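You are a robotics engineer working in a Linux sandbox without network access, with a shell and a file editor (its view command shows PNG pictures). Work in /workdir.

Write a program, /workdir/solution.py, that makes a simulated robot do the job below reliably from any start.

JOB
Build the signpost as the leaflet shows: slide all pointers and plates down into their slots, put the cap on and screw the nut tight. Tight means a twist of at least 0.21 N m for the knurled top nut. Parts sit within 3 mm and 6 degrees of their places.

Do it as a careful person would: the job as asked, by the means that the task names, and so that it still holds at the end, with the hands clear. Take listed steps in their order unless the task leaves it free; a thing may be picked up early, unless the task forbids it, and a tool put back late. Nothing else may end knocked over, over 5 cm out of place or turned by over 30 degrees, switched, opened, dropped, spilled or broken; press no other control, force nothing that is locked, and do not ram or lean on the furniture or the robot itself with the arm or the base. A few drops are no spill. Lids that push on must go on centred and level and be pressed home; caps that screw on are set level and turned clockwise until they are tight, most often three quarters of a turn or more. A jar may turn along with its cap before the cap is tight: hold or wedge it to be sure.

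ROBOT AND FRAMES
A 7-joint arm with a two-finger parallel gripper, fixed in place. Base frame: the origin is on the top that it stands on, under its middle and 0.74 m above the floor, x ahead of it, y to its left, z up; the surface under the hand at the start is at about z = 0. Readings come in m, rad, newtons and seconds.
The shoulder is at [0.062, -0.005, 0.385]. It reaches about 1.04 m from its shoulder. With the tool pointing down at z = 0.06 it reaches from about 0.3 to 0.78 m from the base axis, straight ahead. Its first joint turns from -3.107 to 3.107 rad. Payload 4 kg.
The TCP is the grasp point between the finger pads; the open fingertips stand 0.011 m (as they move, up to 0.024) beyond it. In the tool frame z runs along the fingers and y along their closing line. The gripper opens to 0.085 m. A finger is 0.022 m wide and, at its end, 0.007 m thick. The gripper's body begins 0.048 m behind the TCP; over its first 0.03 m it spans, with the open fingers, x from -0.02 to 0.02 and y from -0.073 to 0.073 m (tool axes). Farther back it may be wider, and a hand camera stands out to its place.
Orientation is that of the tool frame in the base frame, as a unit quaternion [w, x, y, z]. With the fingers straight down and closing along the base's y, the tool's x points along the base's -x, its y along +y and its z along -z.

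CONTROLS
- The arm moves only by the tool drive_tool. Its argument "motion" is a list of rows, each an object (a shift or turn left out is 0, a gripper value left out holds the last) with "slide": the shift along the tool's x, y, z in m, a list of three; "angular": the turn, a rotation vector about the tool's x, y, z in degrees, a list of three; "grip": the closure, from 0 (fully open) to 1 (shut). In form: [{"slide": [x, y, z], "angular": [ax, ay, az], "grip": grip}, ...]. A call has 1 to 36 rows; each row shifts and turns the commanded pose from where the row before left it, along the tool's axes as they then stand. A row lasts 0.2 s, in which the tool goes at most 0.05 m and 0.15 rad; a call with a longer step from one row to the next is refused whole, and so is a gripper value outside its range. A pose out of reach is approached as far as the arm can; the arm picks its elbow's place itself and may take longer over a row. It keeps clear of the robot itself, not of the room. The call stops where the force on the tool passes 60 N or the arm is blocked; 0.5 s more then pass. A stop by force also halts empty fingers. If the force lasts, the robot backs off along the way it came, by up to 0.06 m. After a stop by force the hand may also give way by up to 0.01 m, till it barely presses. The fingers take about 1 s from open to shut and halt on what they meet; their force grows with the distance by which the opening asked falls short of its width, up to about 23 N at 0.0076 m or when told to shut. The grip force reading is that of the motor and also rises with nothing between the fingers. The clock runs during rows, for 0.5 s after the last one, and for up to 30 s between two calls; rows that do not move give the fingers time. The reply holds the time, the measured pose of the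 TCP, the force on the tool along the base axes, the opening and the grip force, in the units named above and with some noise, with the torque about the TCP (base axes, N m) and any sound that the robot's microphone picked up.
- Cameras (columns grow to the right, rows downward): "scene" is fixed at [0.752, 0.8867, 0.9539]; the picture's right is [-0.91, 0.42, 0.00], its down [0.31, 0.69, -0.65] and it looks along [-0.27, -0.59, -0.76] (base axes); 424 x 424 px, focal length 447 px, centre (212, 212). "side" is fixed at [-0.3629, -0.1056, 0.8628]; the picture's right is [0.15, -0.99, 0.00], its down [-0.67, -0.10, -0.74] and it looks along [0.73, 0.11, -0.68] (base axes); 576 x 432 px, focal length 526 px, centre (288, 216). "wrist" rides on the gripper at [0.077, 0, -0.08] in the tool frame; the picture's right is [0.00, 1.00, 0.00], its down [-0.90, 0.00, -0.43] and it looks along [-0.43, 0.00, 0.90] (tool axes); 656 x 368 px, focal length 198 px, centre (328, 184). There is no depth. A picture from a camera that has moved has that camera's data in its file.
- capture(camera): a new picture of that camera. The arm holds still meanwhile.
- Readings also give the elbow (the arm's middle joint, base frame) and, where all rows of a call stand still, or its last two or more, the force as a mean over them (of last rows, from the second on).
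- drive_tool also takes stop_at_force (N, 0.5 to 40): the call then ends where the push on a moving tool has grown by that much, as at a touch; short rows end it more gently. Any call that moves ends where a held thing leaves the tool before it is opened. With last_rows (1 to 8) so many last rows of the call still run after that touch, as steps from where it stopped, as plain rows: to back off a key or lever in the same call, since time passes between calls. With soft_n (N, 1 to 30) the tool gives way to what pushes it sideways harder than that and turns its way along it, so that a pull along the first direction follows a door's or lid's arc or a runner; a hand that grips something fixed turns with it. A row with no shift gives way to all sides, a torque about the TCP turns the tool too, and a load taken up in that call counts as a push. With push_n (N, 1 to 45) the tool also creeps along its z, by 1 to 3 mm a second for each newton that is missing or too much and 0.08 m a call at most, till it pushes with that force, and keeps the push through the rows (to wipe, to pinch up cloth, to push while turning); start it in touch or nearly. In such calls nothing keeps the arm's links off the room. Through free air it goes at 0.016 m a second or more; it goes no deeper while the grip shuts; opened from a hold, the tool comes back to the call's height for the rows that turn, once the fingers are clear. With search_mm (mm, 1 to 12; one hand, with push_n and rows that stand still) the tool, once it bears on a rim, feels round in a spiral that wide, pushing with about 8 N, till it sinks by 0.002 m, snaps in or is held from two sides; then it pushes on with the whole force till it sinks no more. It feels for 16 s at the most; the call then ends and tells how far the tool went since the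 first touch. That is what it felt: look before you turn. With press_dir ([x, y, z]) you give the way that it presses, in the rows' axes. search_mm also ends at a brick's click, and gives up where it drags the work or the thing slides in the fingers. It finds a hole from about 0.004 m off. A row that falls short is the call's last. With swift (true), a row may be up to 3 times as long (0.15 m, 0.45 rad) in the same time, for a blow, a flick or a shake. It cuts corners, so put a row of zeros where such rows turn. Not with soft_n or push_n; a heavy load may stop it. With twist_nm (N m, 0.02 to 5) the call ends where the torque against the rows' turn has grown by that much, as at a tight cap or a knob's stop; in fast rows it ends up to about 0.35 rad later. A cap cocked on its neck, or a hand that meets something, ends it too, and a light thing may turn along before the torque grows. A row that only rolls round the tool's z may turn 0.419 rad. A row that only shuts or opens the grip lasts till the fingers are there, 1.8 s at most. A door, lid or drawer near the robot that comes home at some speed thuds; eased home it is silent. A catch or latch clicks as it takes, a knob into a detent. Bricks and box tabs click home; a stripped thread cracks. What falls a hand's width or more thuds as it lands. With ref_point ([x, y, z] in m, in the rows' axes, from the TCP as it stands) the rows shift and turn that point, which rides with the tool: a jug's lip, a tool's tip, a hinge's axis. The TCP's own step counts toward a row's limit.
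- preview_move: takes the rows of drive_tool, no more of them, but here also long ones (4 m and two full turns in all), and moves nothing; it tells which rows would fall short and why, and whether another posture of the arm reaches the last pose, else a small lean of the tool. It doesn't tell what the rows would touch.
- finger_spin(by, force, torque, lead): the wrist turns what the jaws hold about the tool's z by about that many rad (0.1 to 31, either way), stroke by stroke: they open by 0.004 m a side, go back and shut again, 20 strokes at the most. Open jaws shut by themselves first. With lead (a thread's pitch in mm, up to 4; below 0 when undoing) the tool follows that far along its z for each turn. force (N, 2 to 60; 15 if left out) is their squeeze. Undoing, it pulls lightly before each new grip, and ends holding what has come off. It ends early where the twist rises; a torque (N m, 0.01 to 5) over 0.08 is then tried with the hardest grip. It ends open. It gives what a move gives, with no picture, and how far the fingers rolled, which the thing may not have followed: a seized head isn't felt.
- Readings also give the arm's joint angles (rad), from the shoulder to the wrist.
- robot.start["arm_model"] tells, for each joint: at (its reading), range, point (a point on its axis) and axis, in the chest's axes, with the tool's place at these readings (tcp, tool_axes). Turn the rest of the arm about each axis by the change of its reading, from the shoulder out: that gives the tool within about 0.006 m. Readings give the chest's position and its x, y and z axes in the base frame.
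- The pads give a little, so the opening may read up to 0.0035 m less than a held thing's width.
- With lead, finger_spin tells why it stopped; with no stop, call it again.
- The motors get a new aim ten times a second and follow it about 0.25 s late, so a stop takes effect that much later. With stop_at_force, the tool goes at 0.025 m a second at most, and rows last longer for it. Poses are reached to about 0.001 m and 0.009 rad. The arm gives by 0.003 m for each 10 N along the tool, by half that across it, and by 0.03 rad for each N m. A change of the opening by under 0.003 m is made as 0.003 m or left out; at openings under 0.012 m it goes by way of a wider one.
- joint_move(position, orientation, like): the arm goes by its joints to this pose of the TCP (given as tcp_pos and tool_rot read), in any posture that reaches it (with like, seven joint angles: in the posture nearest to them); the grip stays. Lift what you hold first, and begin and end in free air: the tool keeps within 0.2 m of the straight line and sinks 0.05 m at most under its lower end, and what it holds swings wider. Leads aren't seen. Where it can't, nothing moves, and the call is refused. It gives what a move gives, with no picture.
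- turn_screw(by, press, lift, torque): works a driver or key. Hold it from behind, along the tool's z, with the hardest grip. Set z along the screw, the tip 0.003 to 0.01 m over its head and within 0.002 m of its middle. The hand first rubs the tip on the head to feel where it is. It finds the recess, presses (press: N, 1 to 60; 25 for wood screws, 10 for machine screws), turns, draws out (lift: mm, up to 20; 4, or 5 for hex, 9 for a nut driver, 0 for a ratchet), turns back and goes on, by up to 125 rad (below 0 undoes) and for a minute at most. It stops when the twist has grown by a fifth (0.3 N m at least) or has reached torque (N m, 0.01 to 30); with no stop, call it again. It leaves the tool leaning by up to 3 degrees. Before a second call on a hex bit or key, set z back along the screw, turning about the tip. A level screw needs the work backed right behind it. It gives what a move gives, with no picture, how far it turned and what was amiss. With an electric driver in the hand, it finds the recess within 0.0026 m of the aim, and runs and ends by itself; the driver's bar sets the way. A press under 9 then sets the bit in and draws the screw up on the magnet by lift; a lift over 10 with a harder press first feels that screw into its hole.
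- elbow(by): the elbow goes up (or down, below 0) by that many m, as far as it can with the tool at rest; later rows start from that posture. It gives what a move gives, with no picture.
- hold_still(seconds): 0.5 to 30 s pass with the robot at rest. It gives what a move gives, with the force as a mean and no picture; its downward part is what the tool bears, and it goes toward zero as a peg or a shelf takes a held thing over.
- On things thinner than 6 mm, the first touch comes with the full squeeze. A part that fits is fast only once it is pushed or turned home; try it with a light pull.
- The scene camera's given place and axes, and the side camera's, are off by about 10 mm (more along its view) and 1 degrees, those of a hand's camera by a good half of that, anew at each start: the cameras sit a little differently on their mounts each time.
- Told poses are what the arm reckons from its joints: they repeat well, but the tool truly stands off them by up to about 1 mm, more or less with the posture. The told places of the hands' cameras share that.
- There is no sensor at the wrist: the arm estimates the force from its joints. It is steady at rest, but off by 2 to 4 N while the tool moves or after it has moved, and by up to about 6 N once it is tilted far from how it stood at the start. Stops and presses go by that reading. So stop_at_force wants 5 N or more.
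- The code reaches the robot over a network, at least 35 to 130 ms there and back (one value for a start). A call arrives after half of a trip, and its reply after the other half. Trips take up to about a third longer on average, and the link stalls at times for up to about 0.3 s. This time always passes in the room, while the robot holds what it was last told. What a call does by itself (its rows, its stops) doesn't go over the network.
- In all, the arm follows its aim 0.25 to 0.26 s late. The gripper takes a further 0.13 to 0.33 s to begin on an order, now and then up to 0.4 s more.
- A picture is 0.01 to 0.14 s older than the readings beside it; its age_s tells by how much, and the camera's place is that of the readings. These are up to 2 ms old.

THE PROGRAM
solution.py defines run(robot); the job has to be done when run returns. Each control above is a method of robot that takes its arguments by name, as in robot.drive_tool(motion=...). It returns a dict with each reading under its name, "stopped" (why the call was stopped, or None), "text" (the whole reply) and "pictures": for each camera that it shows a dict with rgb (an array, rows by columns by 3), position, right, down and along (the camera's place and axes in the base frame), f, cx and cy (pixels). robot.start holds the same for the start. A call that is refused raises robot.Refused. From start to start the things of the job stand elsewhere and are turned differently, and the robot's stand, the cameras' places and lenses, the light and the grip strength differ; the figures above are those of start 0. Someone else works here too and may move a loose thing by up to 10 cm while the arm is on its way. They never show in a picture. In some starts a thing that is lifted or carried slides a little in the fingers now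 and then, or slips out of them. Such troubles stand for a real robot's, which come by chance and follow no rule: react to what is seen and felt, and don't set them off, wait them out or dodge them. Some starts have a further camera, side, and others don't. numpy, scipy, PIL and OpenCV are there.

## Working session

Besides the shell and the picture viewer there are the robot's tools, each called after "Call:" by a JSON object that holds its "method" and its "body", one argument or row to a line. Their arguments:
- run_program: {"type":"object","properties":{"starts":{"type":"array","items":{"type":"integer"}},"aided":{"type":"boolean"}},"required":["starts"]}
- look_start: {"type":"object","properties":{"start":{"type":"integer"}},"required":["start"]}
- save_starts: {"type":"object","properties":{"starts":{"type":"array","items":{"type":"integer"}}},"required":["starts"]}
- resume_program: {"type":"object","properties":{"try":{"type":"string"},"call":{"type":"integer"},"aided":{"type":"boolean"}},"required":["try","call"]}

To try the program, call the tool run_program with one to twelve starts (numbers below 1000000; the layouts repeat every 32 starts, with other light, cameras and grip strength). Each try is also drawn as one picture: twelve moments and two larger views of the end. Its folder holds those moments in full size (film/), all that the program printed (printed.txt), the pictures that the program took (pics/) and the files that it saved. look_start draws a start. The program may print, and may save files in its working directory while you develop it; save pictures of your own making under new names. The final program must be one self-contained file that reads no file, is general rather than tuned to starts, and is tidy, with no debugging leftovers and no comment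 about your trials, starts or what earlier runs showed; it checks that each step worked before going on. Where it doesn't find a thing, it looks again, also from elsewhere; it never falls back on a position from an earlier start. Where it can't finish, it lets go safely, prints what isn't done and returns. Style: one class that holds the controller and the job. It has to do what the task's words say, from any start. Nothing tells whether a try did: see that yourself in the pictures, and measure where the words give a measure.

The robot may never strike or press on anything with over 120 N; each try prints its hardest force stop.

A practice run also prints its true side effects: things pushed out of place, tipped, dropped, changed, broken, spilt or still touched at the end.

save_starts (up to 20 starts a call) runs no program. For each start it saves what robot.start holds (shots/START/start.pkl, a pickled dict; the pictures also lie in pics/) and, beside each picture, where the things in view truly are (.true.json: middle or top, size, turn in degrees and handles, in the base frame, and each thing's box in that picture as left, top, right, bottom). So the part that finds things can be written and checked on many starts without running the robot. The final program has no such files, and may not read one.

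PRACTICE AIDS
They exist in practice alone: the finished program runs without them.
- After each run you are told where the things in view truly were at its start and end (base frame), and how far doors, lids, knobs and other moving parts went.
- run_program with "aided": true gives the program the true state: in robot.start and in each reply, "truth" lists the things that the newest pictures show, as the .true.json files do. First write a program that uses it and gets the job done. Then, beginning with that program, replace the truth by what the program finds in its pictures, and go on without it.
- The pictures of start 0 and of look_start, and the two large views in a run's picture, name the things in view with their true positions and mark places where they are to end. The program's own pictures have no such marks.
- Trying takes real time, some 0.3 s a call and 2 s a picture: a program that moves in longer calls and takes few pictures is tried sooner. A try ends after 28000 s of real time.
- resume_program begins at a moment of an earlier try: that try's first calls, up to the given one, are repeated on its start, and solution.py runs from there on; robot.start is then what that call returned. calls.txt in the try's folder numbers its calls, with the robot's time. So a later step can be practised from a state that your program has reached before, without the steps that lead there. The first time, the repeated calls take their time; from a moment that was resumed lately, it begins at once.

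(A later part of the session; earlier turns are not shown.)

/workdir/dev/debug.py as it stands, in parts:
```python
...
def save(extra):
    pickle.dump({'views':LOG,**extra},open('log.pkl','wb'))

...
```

Call:
{"method": "run_program", "body": {
  "starts": [305,288,291,293,296,299,302,307,310,313,314,317]
}}

```text
start 305: the program ran to its end; ended at 1270 s after 617 calls; force stops 0; side effects: none; picture: runs/074_start305/film.png
truly, at the start (base frame, m): yellow pointer middle [-0.017, -0.245, 0.028], turned 171.0 degrees; pink pointer middle [0.288, -0.111, 0.04], turned 131.0 degrees; brown pointer middle [0.059, -0.389, 0.028], turned -135.0 degrees; blue pointer middle [0.702, -0.587, 0.019], turned 70.0 degrees; red pointer middle [0.517, -0.742, 0.028], turned -31.0 degrees; green pointer middle [0.415, -0.502, 0.028], turned 135.0 degrees; snowflake plate middle [0.239, -0.434, 0.051], turned -121.0 degrees; house name plate middle [0.162, -0.387, 0.051], turned -121.0 degrees; post cap middle [0.237, -0.319, 0.008], turned 110.0 degrees; knurled top nut middle [0.488, -0.515, 0.013], turned -123.0 degrees
truly, at the end (base frame, m): yellow pointer middle [0.301, -0.315, 0.186], turned 135.0 degrees; pink pointer middle [0.302, -0.315, 0.131], turned 135.0 degrees; brown pointer middle [0.302, -0.315, 0.076], turned 135.0 degrees; blue pointer middle [0.463, -0.476, 0.186], turned -45.0 degrees; red pointer middle [0.462, -0.477, 0.131], turned -45.0 degrees; green pointer middle [0.462, -0.477, 0.076], turned -45.0 degrees; snowflake plate middle [0.37, -0.408, 0.091], turned -135.0 degrees; house name plate middle [0.37, -0.408, 0.174], turned -136.0 degrees; post cap middle [0.382, -0.396, 0.225], turned 45.0 degrees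; knurled top nut middle [0.382, -0.396, 0.246], turned -176.0 degrees; plate stand middle [0.201, -0.411, 0.013], turned -31.0 degrees; pointer stand middle [0.255, -0.157, 0.014], turned -48.0 degrees
Setback: the knurled top nut has been moved.
Setback: no hold on the blue pointer was in reach.

start 288: the program ran to its end; ended at 1142 s after 544 calls; force stops 0; side effects: none; picture: runs/074_start288/film.png
truly, at the start (base frame, m): yellow pointer middle [0.629, 0.472, 0.028], turned 58.0 degrees; pink pointer middle [0.64, 0.182, 0.028], turned -153.0 degrees; brown pointer middle [0.802, 0.343, 0.04], turned 46.0 degrees; blue pointer middle [0.414, -0.085, 0.028], turned 130.0 degrees; red pointer middle [0.348, 0.219, 0.028], turned 56.0 degrees; green pointer middle [0.19, -0.236, 0.028], turned 133.0 degrees; snowflake plate middle [0.497, 0.251, 0.051], turned 135.0 degrees; house name plate middle [0.56, 0.315, 0.051], turned 135.0 degrees; post cap middle [0.222, 0.199, 0.008], turned -7.0 degrees; knurled top nut middle [0.306, -0.249, 0.013], turned -120.0 degrees; plate stand middle [0.529, 0.283, 0.013], turned -135.0 degrees
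truly, at the end (base frame, m): yellow pointer middle [0.604, 0.194, 0.186], turned 45.0 degrees; pink pointer middle [0.604, 0.193, 0.131], turned 45.0 degrees; brown pointer middle [0.604, 0.194, 0.076], turned 45.0 degrees; blue pointer middle [0.442, 0.033, 0.186], turned -135.0 degrees; red pointer middle [0.443, 0.033, 0.131], turned -135.0 degrees; green pointer middle [0.443, 0.033, 0.076], turned -135.0 degrees; snowflake plate middle [0.511, 0.125, 0.091], turned 135.0 degrees; house name plate middle [0.511, 0.125, 0.174], turned 135.0 degrees; post cap middle [0.524, 0.113, 0.225], turned -45.0 degrees; knurled top nut middle [0.523, 0.113, 0.246], turned -146.0 degrees; plate stand middle [0.529, 0.283, 0.013], turned -135.0 degrees
Setback: the post cap has been moved.

start 291: the program ran to its end; ended at 1890 s after 817 calls; force stops 0; side effects: none; picture: runs/074_start291/film.png
truly, at the start (base frame, m): yellow pointer middle [-0.015, 0.376, 0.01], turned -107.0 degrees; pink pointer middle [0.284, 0.183, 0.028], turned -19.0 degrees; brown pointer middle [0.18, 0.485, 0.005], turned 136.0 degrees; blue pointer middle [0.582, -0.277, 0.028], turned -50.0 degrees; red pointer middle [0.754, -0.176, 0.04], turned 73.0 degrees; green pointer middle [0.517, 0.007, 0.028], turned 44.0 degrees; snowflake plate middle [0.305, -0.022, 0.051], turned -130.0 degrees; house name plate middle [0.237, 0.036, 0.051], turned -130.0 degrees; post cap middle [0.401, -0.152, 0.008], turned -9.0 degrees; knurled top nut middle [0.449, 0.027, 0.013], turned -117.0 degrees
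truly, at the end (base frame, m): yellow pointer middle [0.301, 0.179, 0.186], turned 135.0 degrees; pink pointer middle [0.302, 0.18, 0.131], turned 135.0 degrees; brown pointer middle [0.301, 0.18, 0.076], turned 135.0 degrees; blue pointer middle [0.463, 0.019, 0.186], turned -45.0 degrees; red pointer middle [0.462, 0.018, 0.131], turned -45.0 degrees; green pointer middle [0.463, 0.019, 0.076], turned -45.0 degrees; snowflake plate middle [0.37, 0.087, 0.091], turned -134.0 degrees; house name plate middle [0.37, 0.087, 0.174], turned -135.0 degrees; post cap middle [0.382, 0.099, 0.225], turned -45.0 degrees; knurled top nut middle [0.382, 0.099, 0.246], turned -72.0 degrees; plate stand middle [0.27, 0.003, 0.013], turned -42.0 degrees
Setback: the brown pointer is not in the hand.
Setback: no clear way for the arm.

start 293: the program ran to its end; ended at 1691 s after 810 calls; force stops 0; side effects: none; picture: runs/074_start293/film.png
truly, at the start (base frame, m): yellow pointer middle [0.287, -0.292, 0.04], turned 93.0 degrees; pink pointer middle [0.178, -0.228, 0.028], turned -90.0 degrees; brown pointer middle [0.309, 0.044, 0.031], turned 95.0 degrees; blue pointer middle [0.17, 0.518, 0.019], turned 138.0 degrees; red pointer middle [0.418, 0.516, 0.028], turned -101.0 degrees; green pointer middle [0.241, 0.37, 0.028], turned 7.0 degrees; snowflake plate middle [0.441, 0.097, 0.051], turned 19.0 degrees; house name plate middle [0.47, 0.012, 0.051], turned 19.0 degrees; post cap middle [0.287, 0.253, 0.008], turned -93.0 degrees; knurled top nut middle [0.212, 0.243, 0.013], turned -48.0 degrees
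truly, at the end (base frame, m): yellow pointer middle [0.26, 0.036, 0.186], turned -90.0 degrees; pink pointer middle [0.26, 0.036, 0.131], turned -90.0 degrees; brown pointer middle [0.26, 0.036, 0.076], turned -90.0 degrees; blue pointer middle [0.26, 0.264, 0.186], turned 90.0 degrees; red pointer middle [0.26, 0.264, 0.131], turned 90.0 degrees; green pointer middle [0.26, 0.264, 0.076], turned 90.0 degrees; snowflake plate middle [0.277, 0.15, 0.091], turned 0.0 degrees; house name plate middle [0.277, 0.15, 0.174], turned 0.0 degrees; post cap middle [0.26, 0.15, 0.225], turned -90.0 degrees; knurled top nut middle [0.26, 0.15, 0.246], turned -128.0 degrees; plate stand middle [0.456, 0.055, 0.013], turned 109.0 degrees
Setback: the arm stopped: the held thing left the tool; the commanded pose is now the measured one.
Setback: the arm stopped: the held thing left the tool; the commanded pose is now the measured one.
Setback: the arm stopped: the held thing left the tool; the commanded pose is now the measured one.
Setback: the knurled top nut is not in the hand.

start 296: the program ran to its end; ended at 1135 s after 554 calls; force stops 0; side effects: none; picture: runs/074_start296/film.png
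truly, at the start (base frame, m): yellow pointer middle [0.542, 0.349, 0.028], turned 104.0 degrees; pink pointer middle [0.78, 0.021, 0.028], turned 60.0 degrees; brown pointer middle [0.747, 0.174, 0.04], turned 77.0 degrees; blue pointer middle [0.245, -0.373, 0.028], turned -148.0 degrees; red pointer middle [0.407, -0.121, 0.031], turned -142.0 degrees; green pointer middle [0.281, -0.175, 0.028], turned 131.0 degrees; snowflake plate middle [0.402, 0.14, 0.051], turned 112.0 degrees; house name plate middle [0.486, 0.174, 0.051], turned 112.0 degrees; post cap middle [0.346, 0.002, 0.008], turned -145.0 degrees; knurled top nut middle [0.521, 0.041, 0.013], turned -66.0 degrees
truly, at the end (base frame, m): yellow pointer middle [0.533, 0.052, 0.186], turned 45.0 degrees; pink pointer middle [0.533, 0.052, 0.131], turned 45.0 degrees; brown pointer middle [0.533, 0.052, 0.076], turned 45.0 degrees; blue pointer middle [0.372, -0.109, 0.186], turned -135.0 degrees; red pointer middle [0.372, -0.109, 0.131], turned -135.0 degrees; green pointer middle [0.372, -0.109, 0.076], turned -135.0 degrees; snowflake plate middle [0.441, -0.016, 0.091], turned 135.0 degrees; house name plate middle [0.441, -0.016, 0.174], turned 135.0 degrees; post cap middle [0.453, -0.029, 0.225], turned 135.0 degrees; knurled top nut middle [0.453, -0.028, 0.246], turned -75.0 degrees; plate stand middle [0.444, 0.157, 0.013], turned -158.0 degrees; pointer stand middle [0.709, 0.109, 0.014], turned -110.0 degrees

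start 299: the program ran to its end; ended at 1430 s after 688 calls; force stops 0; side effects: none; picture: runs/074_start299/film.png
truly, at the start (base frame, m): yellow pointer middle [0.599, 0.129, 0.028], turned -5.0 degrees; pink pointer middle [0.365, 0.123, 0.028], turned -3.0 degrees; brown pointer middle [0.018, 0.348, 0.028], turned 140.0 degrees; blue pointer middle [0.824, 0.329, 0.028], turned -3.0 degrees; red pointer middle [0.746, 0.143, 0.028], turned -81.0 degrees; green pointer middle [0.539, 0.374, 0.034], turned -14.0 degrees; snowflake plate middle [0.386, 0.243, 0.051], turned -113.0 degrees; house name plate middle [0.303, 0.278, 0.051], turned -113.0 degrees; post cap middle [0.611, 0.27, 0.008], turned 113.0 degrees; knurled top nut middle [0.525, 0.215, 0.013], turned -122.0 degrees
truly, at the end (base frame, m): yellow pointer middle [0.386, 0.34, 0.186], turned 180.0 degrees; pink pointer middle [0.386, 0.34, 0.131], turned 180.0 degrees; brown pointer middle [0.386, 0.34, 0.076], turned 180.0 degrees; blue pointer middle [0.614, 0.339, 0.186], turned 0.0 degrees; red pointer middle [0.614, 0.34, 0.131], turned 0.0 degrees; green pointer middle [0.614, 0.34, 0.076], turned 0.0 degrees; snowflake plate middle [0.5, 0.322, 0.091], turned -90.0 degrees; house name plate middle [0.5, 0.323, 0.174], turned -90.0 degrees; post cap middle [0.5, 0.339, 0.225], turned 90.0 degrees; knurled top nut middle [0.5, 0.34, 0.246], turned -71.0 degrees; plate stand middle [0.345, 0.261, 0.013], turned -23.0 degrees; leaflet middle [0.735, 0.596, 0.133], turned -13.0 degrees
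Setback: the blue pointer would not go in.
Setback: the arm stopped: the held thing left the tool; the commanded pose is now the measured one.

start 302: the program ran to its end; ended at 1476 s after 719 calls; force stops 0; side effects: none; picture: runs/074_start302/film.png
truly, at the start (base frame, m): yellow pointer middle [0.277, 0.331, 0.04], turned -175.0 degrees; pink pointer middle [0.413, 0.521, 0.005], turned 7.0 degrees; brown pointer middle [0.4, 0.418, 0.037], turned 8.0 degrees; blue pointer middle [0.607, 0.174, 0.028], turned -129.0 degrees; red pointer middle [0.815, 0.052, 0.011], turned -133.0 degrees; green pointer middle [0.915, 0.395, 0.028], turned -172.0 degrees; snowflake plate middle [0.427, 0.228, 0.051], turned -60.0 degrees; house name plate middle [0.35, 0.182, 0.051], turned -60.0 degrees; post cap middle [0.389, 0.059, 0.008], turned 58.0 degrees; knurled top nut middle [0.643, 0.324, 0.013], turned -34.0 degrees; plate stand middle [0.389, 0.205, 0.013], turned 30.0 degrees
truly, at the end (base frame, m): yellow pointer middle [0.436, 0.289, 0.186], turned 180.0 degrees; pink pointer middle [0.436, 0.289, 0.131], turned 180.0 degrees; brown pointer middle [0.436, 0.29, 0.076], turned 180.0 degrees; blue pointer middle [0.664, 0.289, 0.186], turned 0.0 degrees; red pointer middle [0.664, 0.289, 0.131], turned 0.0 degrees; green pointer middle [0.664, 0.29, 0.076], turned 0.0 degrees; snowflake plate middle [0.551, 0.273, 0.091], turned -90.0 degrees; house name plate middle [0.55, 0.273, 0.174], turned -90.0 degrees; post cap middle [0.55, 0.29, 0.225], turned 90.0 degrees; knurled top nut middle [0.55, 0.29, 0.246], turned -4.0 degrees; plate stand middle [0.389, 0.205, 0.013], turned 30.0 degrees

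start 307: the program ran to its end; ended at 1383 s after 638 calls; force stops 0; side effects: none; picture: runs/074_start307/film.png
truly, at the start (base frame, m): yellow pointer middle [0.615, 0.17, 0.028], turned 62.0 degrees; pink pointer middle [0.379, -0.039, 0.028], turned -87.0 degrees; brown pointer middle [0.483, 0.218, 0.01], turned -143.0 degrees; blue pointer middle [0.879, 0.348, 0.033], turned -54.0 degrees; red pointer middle [0.578, 0.562, 0.028], turned -126.0 degrees; green pointer middle [0.917, 0.5, 0.028], turned 61.0 degrees; snowflake plate middle [0.483, 0.162, 0.051], turned -52.0 degrees; house name plate middle [0.412, 0.106, 0.051], turned -52.0 degrees; post cap middle [0.636, 0.397, 0.008], turned -48.0 degrees; knurled top nut middle [0.585, 0.45, 0.013], turned 74.0 degrees; plate stand middle [0.447, 0.134, 0.013], turned 38.0 degrees
truly, at the end (base frame, m): yellow pointer middle [0.386, 0.231, 0.186], turned -135.0 degrees; pink pointer middle [0.386, 0.231, 0.131], turned -135.0 degrees; brown pointer middle [0.386, 0.231, 0.076], turned -135.0 degrees; blue pointer middle [0.547, 0.391, 0.186], turned 45.0 degrees; red pointer middle [0.547, 0.392, 0.131], turned 45.0 degrees; green pointer middle [0.547, 0.391, 0.076], turned 45.0 degrees; snowflake plate middle [0.479, 0.299, 0.091], turned -45.0 degrees; house name plate middle [0.479, 0.3, 0.174], turned -45.0 degrees; post cap middle [0.467, 0.311, 0.225], turned -45.0 degrees; knurled top nut middle [0.467, 0.311, 0.246], turned 2.0 degrees; plate stand middle [0.447, 0.134, 0.013], turned 38.0 degrees
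Setback: no hold on the brown pointer was in reach.

start 310: the program ran to its end; ended at 1276 s after 603 calls; force stops 0; side effects: none; picture: runs/074_start310/film.png
truly, at the start (base frame, m): yellow pointer middle [0.402, 0.017, 0.028], turned -126.0 degrees; pink pointer middle [0.215, 0.031, 0.04], turned -83.0 degrees; brown pointer middle [0.298, 0.299, 0.028], turned 71.0 degrees; blue pointer middle [0.137, 0.724, 0.028], turned 82.0 degrees; red pointer middle [0.342, 0.603, 0.028], turned -5.0 degrees; green pointer middle [0.428, 0.808, 0.028], turned 74.0 degrees; snowflake plate middle [0.383, 0.317, 0.051], turned 4.0 degrees; house name plate middle [0.389, 0.228, 0.051], turned 4.0 degrees; post cap middle [0.395, 0.44, 0.008], turned -153.0 degrees; knurled top nut middle [0.487, 0.31, 0.013], turned -128.0 degrees
truly, at the end (base frame, m): yellow pointer middle [0.26, 0.286, 0.186], turned -90.0 degrees; pink pointer middle [0.26, 0.286, 0.131], turned -90.0 degrees; brown pointer middle [0.26, 0.286, 0.076], turned -90.0 degrees; blue pointer middle [0.261, 0.514, 0.186], turned 90.0 degrees; red pointer middle [0.261, 0.514, 0.131], turned 90.0 degrees; green pointer middle [0.26, 0.514, 0.076], turned 90.0 degrees; snowflake plate middle [0.278, 0.4, 0.091], turned 0.0 degrees; house name plate middle [0.277, 0.4, 0.174], turned 0.0 degrees; post cap middle [0.26, 0.4, 0.225], turned 180.0 degrees; knurled top nut middle [0.26, 0.4, 0.246], turned -130.0 degrees; plate stand middle [0.386, 0.272, 0.013], turned 94.0 degrees

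start 313: the program ran to its end; ended at 1529 s after 743 calls; force stops 0; side effects: none; picture: runs/074_start313/film.png
truly, at the start (base frame, m): yellow pointer middle [0.569, -0.025, 0.008], turned -144.0 degrees; pink pointer middle [0.551, 0.247, 0.028], turned 149.0 degrees; brown pointer middle [0.77, 0.278, 0.04], turned 65.0 degrees; blue pointer middle [0.13, -0.272, 0.04], turned 41.0 degrees; red pointer middle [0.258, -0.351, 0.028], turned 47.0 degrees; green pointer middle [0.323, -0.194, 0.028], turned 133.0 degrees; snowflake plate middle [0.357, 0.152, 0.051], turned 98.0 degrees; house name plate middle [0.446, 0.164, 0.051], turned 98.0 degrees; post cap middle [0.345, -0.12, 0.008], turned 140.0 degrees; knurled top nut middle [0.485, 0.065, 0.013], turned 101.0 degrees
truly, at the end (base frame, m): yellow pointer middle [0.533, 0.052, 0.186], turned 45.0 degrees; pink pointer middle [0.533, 0.052, 0.131], turned 45.0 degrees; brown pointer middle [0.533, 0.052, 0.076], turned 45.0 degrees; blue pointer middle [0.372, -0.109, 0.186], turned -135.0 degrees; red pointer middle [0.372, -0.109, 0.131], turned -135.0 degrees; green pointer middle [0.372, -0.109, 0.076], turned -135.0 degrees; snowflake plate middle [0.44, -0.016, 0.091], turned 134.0 degrees; house name plate middle [0.441, -0.016, 0.174], turned 135.0 degrees; post cap middle [0.453, -0.029, 0.225], turned -135.0 degrees; knurled top nut middle [0.453, -0.028, 0.246], turned 30.0 degrees; plate stand middle [0.401, 0.158, 0.013], turned -172.0 degrees
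Setback: the arm stopped: the held thing left the tool; the commanded pose is now the measured one.
Setback: the arm stopped: stopped in row 3: the held thing left the tool; the commanded pose is now the measured one.
Setback: the arm stopped: the held thing left the tool; the commanded pose is now the measured one.
Setback: the arm stopped: the held thing left the tool; the commanded pose is now the measured one.

start 314: the program ran to its end; ended at 1320 s after 640 calls; force stops 0; side effects: none; picture: runs/074_start314/film.png
truly, at the start (base frame, m): yellow pointer middle [0.234, 0.302, 0.04], turned -170.0 degrees; pink pointer middle [0.509, 0.127, 0.028], turned -9.0 degrees; brown pointer middle [0.311, 0.397, 0.04], turned -10.0 degrees; blue pointer middle [0.597, 0.313, 0.032], turned -161.0 degrees; red pointer middle [0.871, 0.155, 0.028], turned -40.0 degrees; green pointer middle [0.89, 0.343, 0.04], turned -6.0 degrees; snowflake plate middle [0.411, 0.22, 0.051], turned -80.0 degrees; house name plate middle [0.322, 0.205, 0.051], turned -80.0 degrees; post cap middle [0.672, 0.217, 0.008], turned 55.0 degrees; knurled top nut middle [0.861, 0.422, 0.013], turned -163.0 degrees
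truly, at the end (base frame, m): yellow pointer middle [0.386, 0.34, 0.186], turned 180.0 degrees; pink pointer middle [0.386, 0.34, 0.131], turned -180.0 degrees; brown pointer middle [0.386, 0.34, 0.076], turned -180.0 degrees; blue pointer middle [0.614, 0.34, 0.186], turned 0.0 degrees; red pointer middle [0.614, 0.34, 0.131], turned 0.0 degrees; green pointer middle [0.614, 0.34, 0.076], turned 0.0 degrees; snowflake plate middle [0.5, 0.323, 0.091], turned -91.0 degrees; house name plate middle [0.5, 0.323, 0.174], turned -90.0 degrees; post cap middle [0.5, 0.34, 0.225], turned 90.0 degrees; knurled top nut middle [0.5, 0.34, 0.246], turned -125.0 degrees; plate stand middle [0.367, 0.212, 0.013], turned 10.0 degrees; pointer stand middle [0.237, 0.358, 0.014], turned 10.0 degrees

start 317: the program ran to its end; ended at 1248 s after 601 calls; force stops 0; side effects: none; picture: runs/074_start317/film.png
truly, at the start (base frame, m): yellow pointer middle [0.326, -0.27, 0.028], turned 75.0 degrees; pink pointer middle [0.142, -0.275, 0.04], turned -71.0 degrees; brown pointer middle [0.221, -0.229, 0.04], turned -70.0 degrees; blue pointer middle [0.329, 0.303, 0.028], turned 0.0 degrees; red pointer middle [0.377, 0.475, 0.028], turned 52.0 degrees; green pointer middle [0.265, 0.181, 0.034], turned -5.0 degrees; snowflake plate middle [0.348, 0.04, 0.051], turned 31.0 degrees; house name plate middle [0.394, -0.037, 0.051], turned 31.0 degrees; post cap middle [0.154, 0.376, 0.008], turned -124.0 degrees; knurled top nut middle [0.133, 0.465, 0.013], turned 18.0 degrees
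truly, at the end (base frame, m): yellow pointer middle [0.21, 0.036, 0.186], turned -90.0 degrees; pink pointer middle [0.21, 0.036, 0.131], turned -90.0 degrees; brown pointer middle [0.21, 0.036, 0.076], turned -90.0 degrees; blue pointer middle [0.21, 0.264, 0.186], turned 90.0 degrees; red pointer middle [0.21, 0.264, 0.131], turned 90.0 degrees; green pointer middle [0.21, 0.264, 0.076], turned 90.0 degrees; snowflake plate middle [0.227, 0.15, 0.091], turned -1.0 degrees; house name plate middle [0.227, 0.15, 0.174], turned 0.0 degrees; post cap middle [0.21, 0.15, 0.225], turned -90.0 degrees; knurled top nut middle [0.21, 0.15, 0.246], turned 8.0 degrees; plate stand middle [0.371, 0.001, 0.013], turned 121.0 degrees
```

```bash
cd /workdir && cmp solution.py tmp/final_074.py && echo same && ls runs | grep ^074 && for d in runs/074_*; do echo "== $d"; cat $d/printed.txt; done; ls runs/074_start305; tail -15 runs/074_start305/calls.txt | cut -c1-260
```

```text
same
074_start288
074_start291
074_start293
074_start296
074_start299
074_start302
074_start305
074_start307
074_start310
074_start313
074_start314
074_start317
== runs/074_start288
Setback: the post cap has been moved.
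== runs/074_start291
Setback: the brown pointer is not in the hand.
Setback: no clear way for the arm.
== runs/074_start293
Setback: the arm stopped: the held thing left the tool; the commanded pose is now the measured one.
Setback: the arm stopped: the held thing left the tool; the commanded pose is now the measured one.
Setback: the arm stopped: the held thing left the tool; the commanded pose is now the measured one.
Setback: the knurled top nut is not in the hand.
== runs/074_start296
== runs/074_start299
Setback: the blue pointer would not go in.
Setback: the arm stopped: the held thing left the tool; the commanded pose is now the measured one.
== runs/074_start302
== runs/074_start305
Setback: the knurled top nut has been moved.
Setback: no hold on the blue pointer was in reach.
== runs/074_start307
Setback: no hold on the brown pointer was in reach.
== runs/074_start310
== runs/074_start313
Setback: the arm stopped: the held thing left the tool; the commanded pose is now the measured one.
Setback: the arm stopped: stopped in row 3: the held thing left the tool; the commanded pose is now the measured one.
Setback: the arm stopped: the held thing left the tool; the commanded pose is now the measured one.
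Setback: the arm stopped: the held thing left the tool; the commanded pose is now the measured one.
== runs/074_start314
== runs/074_start317
calls.txt
film
film.png
pics
printed.txt
solution.py
598 1197.8 s capture
599 1198.6 s drive_tool
600 1202.3 s joint_move
601 1203.6 s joint_move
602 1206.1 s drive_tool
603 1250.5 s finger_spin
604 1251.5 s drive_tool
605 1252.8 s drive_tool
606 1256.0 s drive_tool
607 1263.7 s drive_tool
608 1264.9 s drive_tool
609 1266.2 s drive_tool
610 1269.2 s joint_move
611 1270.3 s joint_move
612 1270.3 s capture
```

View /workdir/runs/074_start305/film.png

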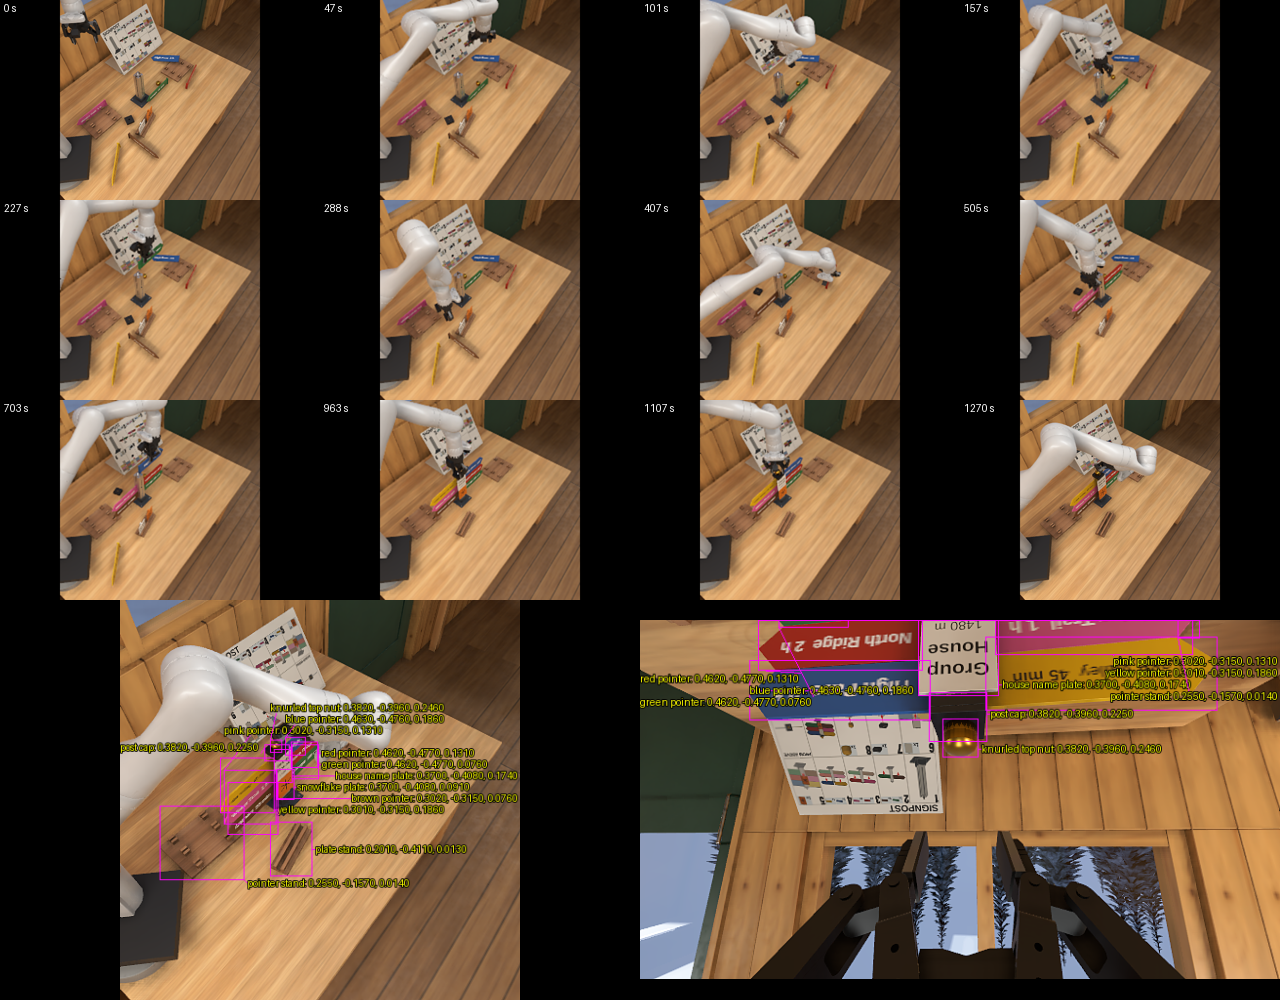

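View /workdir/runs/074_start293/film.png

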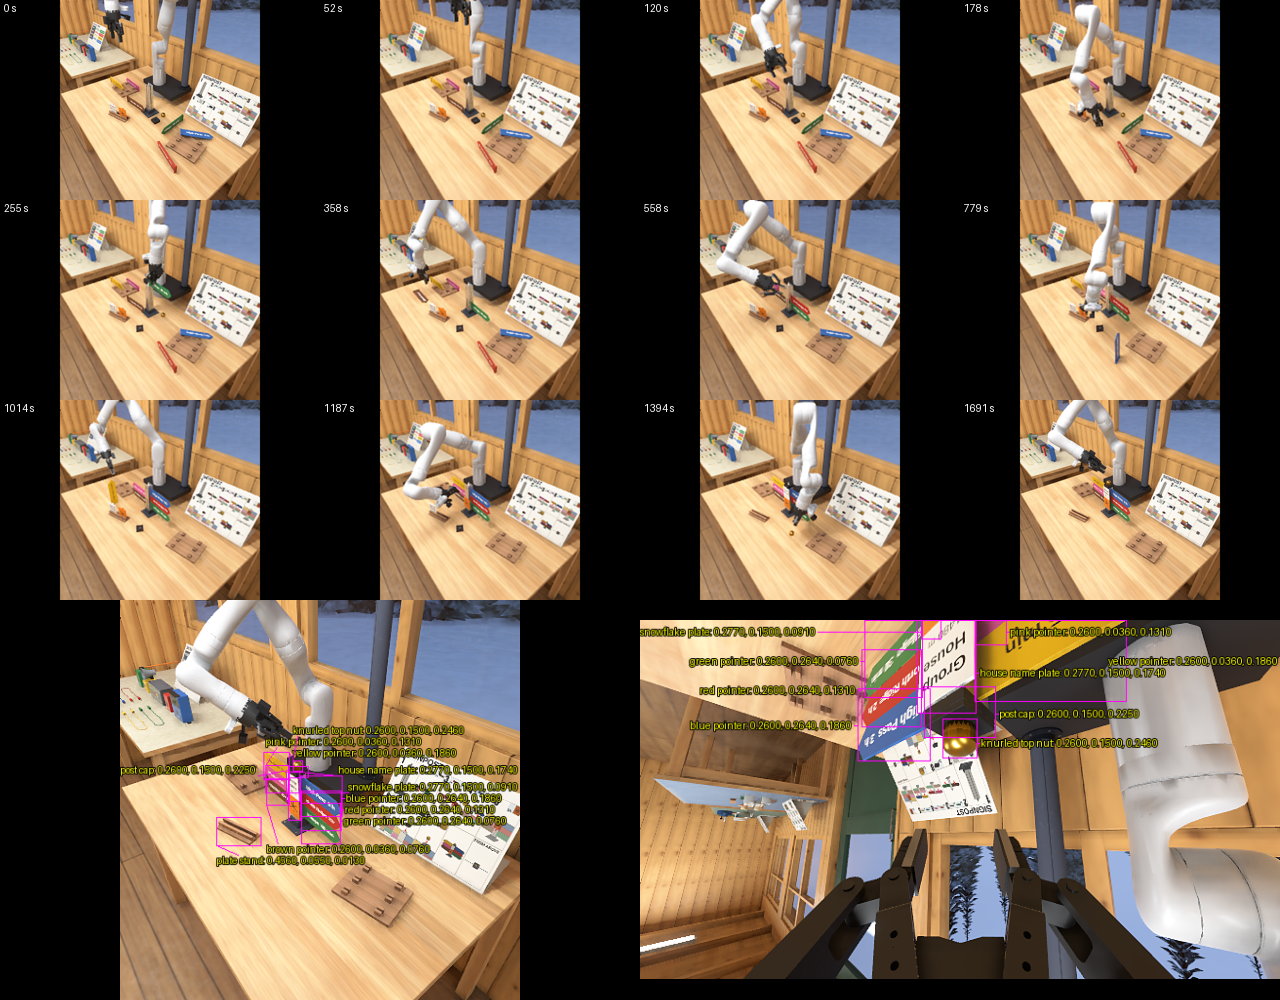

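```bash
cd /workdir && python - <<'EOF'
from PIL import Image, ImageDraw
S=[288,291,296,299,302,307,310,313,314,317]
W=Image.new('RGB',(1280,4*240))
for i,s in enumerate(S):
    im=Image.open(f'runs/074_start{s}/film.png').convert('RGB').crop((640,620,1280,980)).resize((426,240))
    ImageDraw.Draw(im).text((4,226),str(s),fill=(255,255,255))
    W.paste(im,(426*(i%3),240*(i//3)))
W.save('tmp/ends074.png')
EOF
grep -n "^class \|^def run\|^import\|^from" solution.py; grep -n "#" solution.py | grep -v -- "-----" | cut -c1-170; grep -n "TWIST" solution.py; ls runs/074_start291/film runs/074_start291/pics | head -30
```

```text
7:from collections import namedtuple
8:from contextlib import suppress
9:from itertools import product
10:from types import SimpleNamespace
12:import cv2
13:import numpy as np
14:from scipy.spatial import ConvexHull
15:from scipy.spatial.transform import Rotation
1198:class SignpostBuilder:
2222:def run(robot):
145:# Post: z up from the table, x to its right, y to its back. Pointer and plate: the origin is the
146:# middle of the T's back, x leads away from the post, z is up. Cap and nut: z up from the underside.
150:SLOT_AT = 0.0116                # from the post's axis to the back of a T that sits in the middle of its slot
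182:CAP_MARKS = solid(block(-22.5, 22.5, -22.5, 22.5, 10, 16),      # its recess and its hole, which tell its sides apart
205:# Per kind: its shape, its length and width from above (m), the heights where it shows, and its ways to lie.
225:# Poses, from a part's own, in which it looks much the same: a pointer's two ends, a plate's two sides.
231:BENCH = np.array([0.65, 0.44])  # half the table's size; the post stands in its middle
236:ROLLING_SPACE = solid(block(-650, 650, -440, 460, -1, 25))      # the nut may roll right up to the wall
305:# Boxes (mm) that hold each kind of thing, and balls that stand for it while it is carried.
339:NUT_START = 0.2405              # the nut's underside where its thread first takes
341:TWIST = 0.26                    # N m, with a margin over the 0.21 that count as tight
361:WEAK = 15                       # the cost of a hold that bears the part only just, and is a last resort
381:    if kind == 'pointer':                       # by its faces, the T's sides, its long edges, or the T's flange
397:    elif kind == 'plate':                       # standing by its sides; lying by its sides or by the T's
404:    else:                                       # from above, whichever way up; steep leans for the far parts
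412:        for side in range(0, 360, 15) if kind == 'nut' else ():         # on its side, by its rim or by its ends
422:# What may become of a held part: it stays as it was grasped, it slides, or it pivots too. Each case has the spread of
423:# its step in the tool frame, and says how much better the pictures must match it to be believed.
427:# How a part can be set down on its own, and what that costs.
459:        downhill = max(0, face @ ahead / face[2])       # the fingers slip on a face that falls away ahead of them
468:# The shut hand in many attitudes, with the lowest corner of its fingertips just over the origin's level.
528:# Colours, as tests on a pixel's redness r, blueness b and brightness v.
551:        if name == 'brown':                     # brown wood is all around, but only the pointer bears letters
580:    if not len(shape.points):                   # a round shape has no edges but its outline
862:    headings, votes = range(-20, 30, 10) if name == 'leaflet' else range(-90, 90, 10), []     # it faces the front
942:    pitch = min(1, 0.07 / length)               # a long thing slopes less along its length
976:                poses[:, 2, 3] += lowest.clip(0, 0.03 / power) - lowest     # a corner bears on the table or a stand
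1157:               box(np.eye(4), (-85, 125, 775), (50, 235, 900))]         # its plate, its mast and the mast's head
1186:BACK = 0.05                     # the hand's straight way to a part and away from it
1187:LIFT = 0.045                    # a part's straight way up from the table
1188:HOVER = 0.03                    # and down to the post
1189:ENGAGED = 0.04                  # a T that is this deep in its slot slides on by itself
1190:STRAIGHT_WRIST = 0.2            # rad; with its wrist straighter than this, a pose does not fix the arm's posture
1191:LEVERS = np.array([3, 3, 2, 2, 1.2, 1.2, 0.6])      # about how far each joint moves the hand, in proportion
1192:DOUBTFUL = 0.25                 # a likeness that is worth a closer look
1193:REGRASP = 4                     # what setting a part down to grasp it anew counts among the costs
1195:Setback = RuntimeError          # a step did not work: the job looks again and takes another go at it
1206:        self.aim = self.tool                    # the commanded pose
1207:        self.mount = None                       # the hand camera's pose in the tool frame
1209:        self.room = [TABLE]                     # what never moves, as boxes
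1210:        self.things = {}                        # where the other things were last seen
1212:        self.on_post = None                     # the part that went to the post and is yet to be checked there
1213:        self.held = None                        # the part in the hand, and its hold
1215:        self.grasped = None                     # its pose in the tool frame at the grasp, and as last measured
1217:        self.goal = self.tool                   # where the arm last set out for
1218:        self.shunned = []                       # the goals after which the present step had a setback
1264:                fall = pose[2, 3] - seat_of(name)[2, 3] if name == self.on_post else 0      # it may yet slide down
1405:        kind = self.held and kind_of(self.held)     # slowly with what is weakly held, or would roll far if it fell
1578:            if other is LEAFLET or colour_of(name) in ('white', 'brown'):       # what has some of the same colour
1621:            score = min(score + 0.15 * ramp(legible, 0.6, 0.75), 0.7)   # the wooden stands look like it, but for words
1643:        for last in self.expected(name):        # a sign that topples falls with its top away from where it stood
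1685:            except Setback:                     # a place that can't be looked at is likely a false find
1694:            if score <= 0.37:                   # it may have been moved between the two pictures
1785:                for row in rows[(above <= 0.002) & (gap > 0.002)]:      # from under something: back the way it came
1884:            if rubs > 0.005:                            # it would run into something
1888:            if ease or after < before + 0.002:          # or at least no further from the ring where the arm works best
1920:        costs = 2 * (1 - room / FAR) + way + 3 * ramp(inset, 0.25, 0.12)        # well away from the table's edges
2136:        self.move(self.aim @ turn('z', np.degrees(min(self.angles[6], 0))))     # room for the wrist to roll
2153:            home = height < 0.0025 + 0.001 * min(go, 2) and not loose       # what won't yield is the picture's error
2173:                with suppress(Setback):         # it may show once the parts round it are gone
341:TWIST = 0.26                    # N m, with a margin over the 0.21 that count as tight
2126:        stopped = self.read(self.robot.finger_spin(by=15, torque=0.7 * TWIST, lead=1000 * PITCH))['stopped']
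2139:        felt = self.read(self.robot.drive_tool(motion=roll, twist_nm=TWIST))['stopped']
runs/074_start291/film:
00_0s.png
01_47s.png
02_120s.png
03_205s.png
04_297s.png
05_415s.png
06_603s.png
07_835s.png
08_1094s.png
09_1346s.png
10_1573s.png
11_1890s.png

runs/074_start291/pics:
000_scene.json
000_scene.png
000_side.json
000_side.png
000_wrist.json
000_wrist.png
001_scene.json
001_scene.png
002_wrist.json
002_wrist.png
004_wrist.json
004_wrist.png
007_wrist.json
007_wrist.png
010_wrist.json
```

View /workdir/runs/074_start291/film.png

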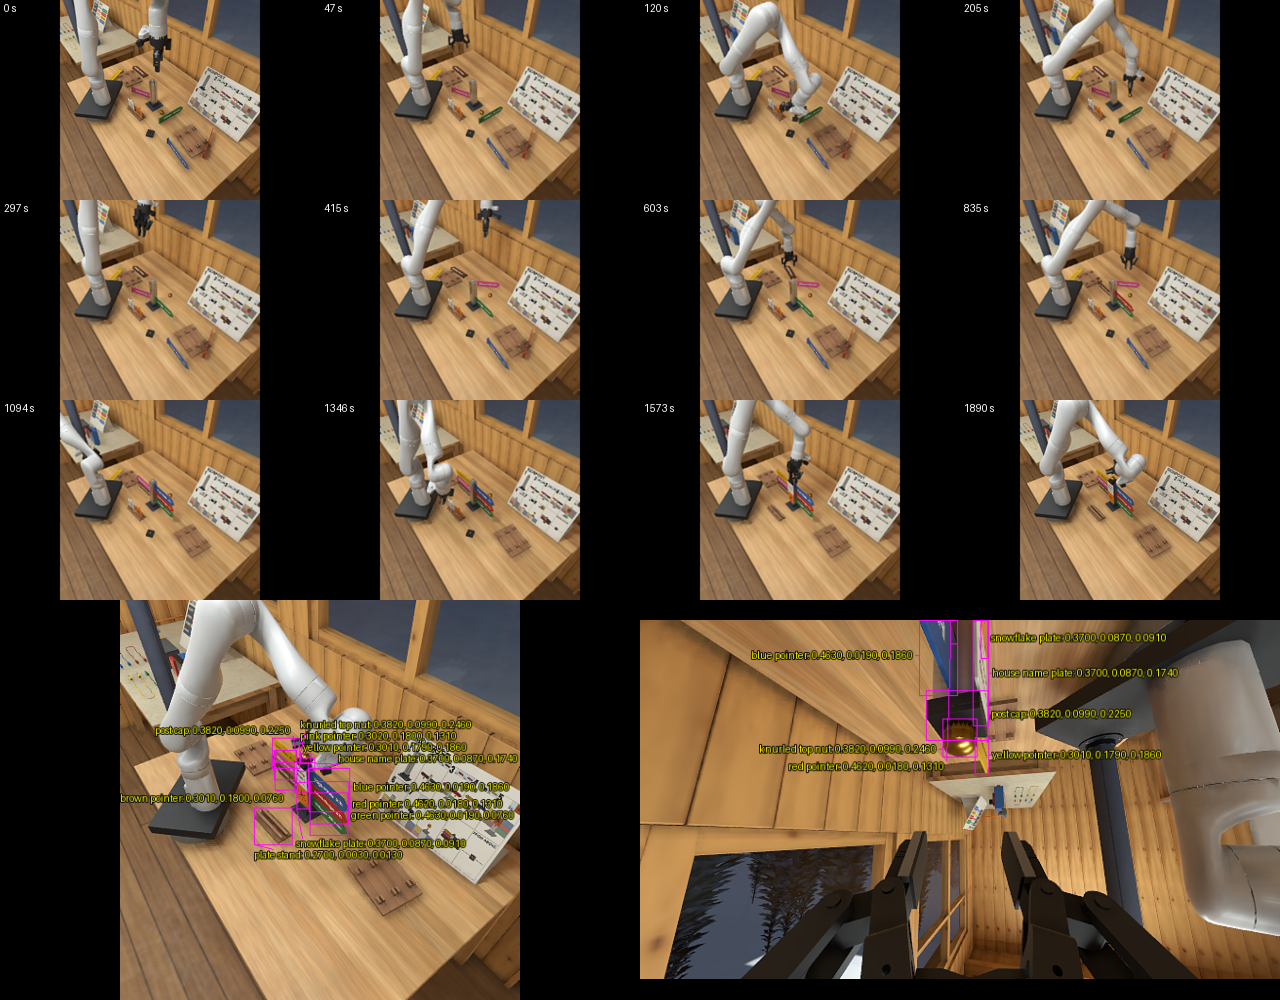

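View /workdir/tmp/ends074.png

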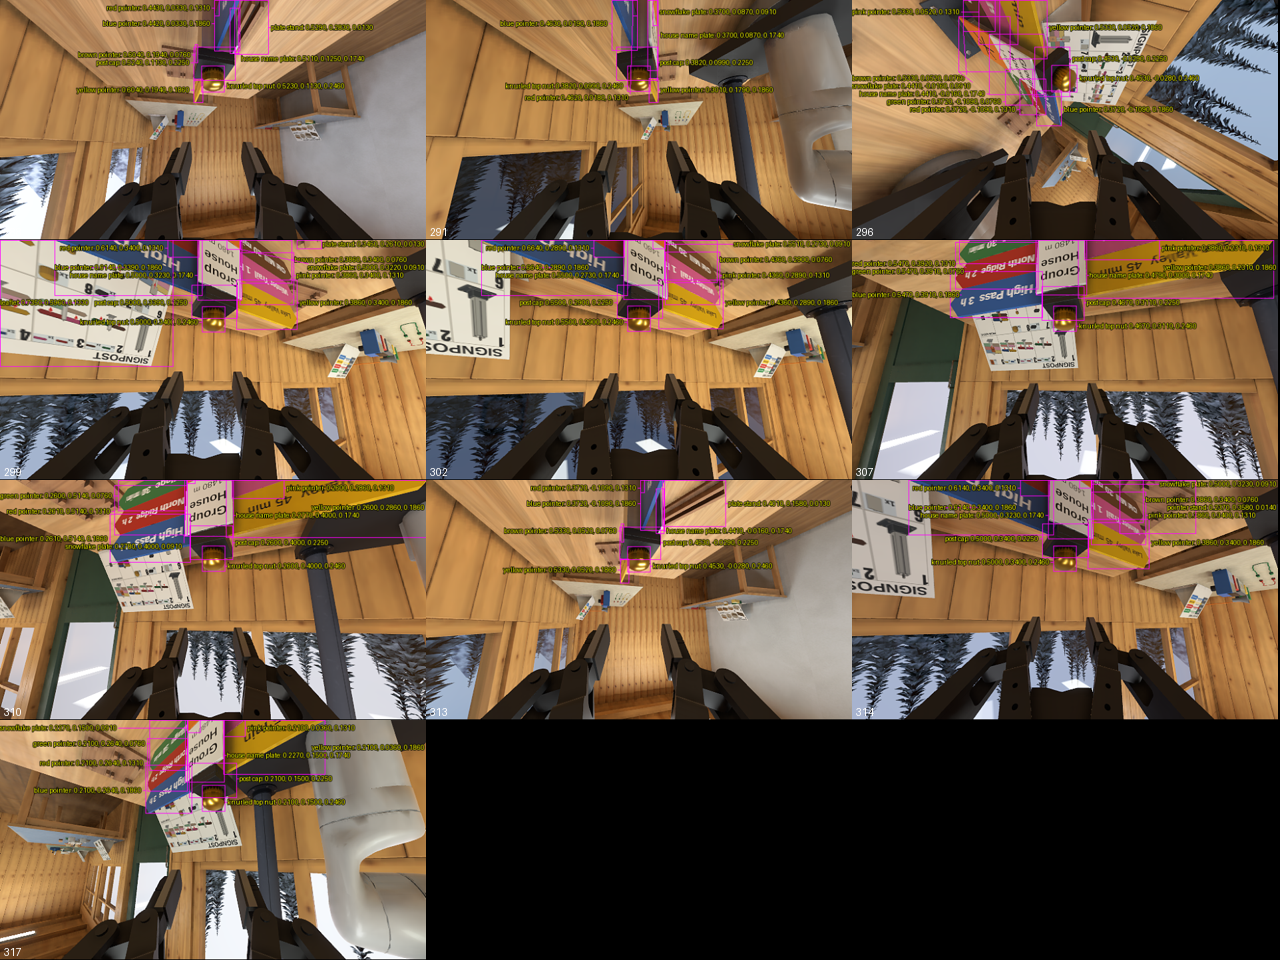

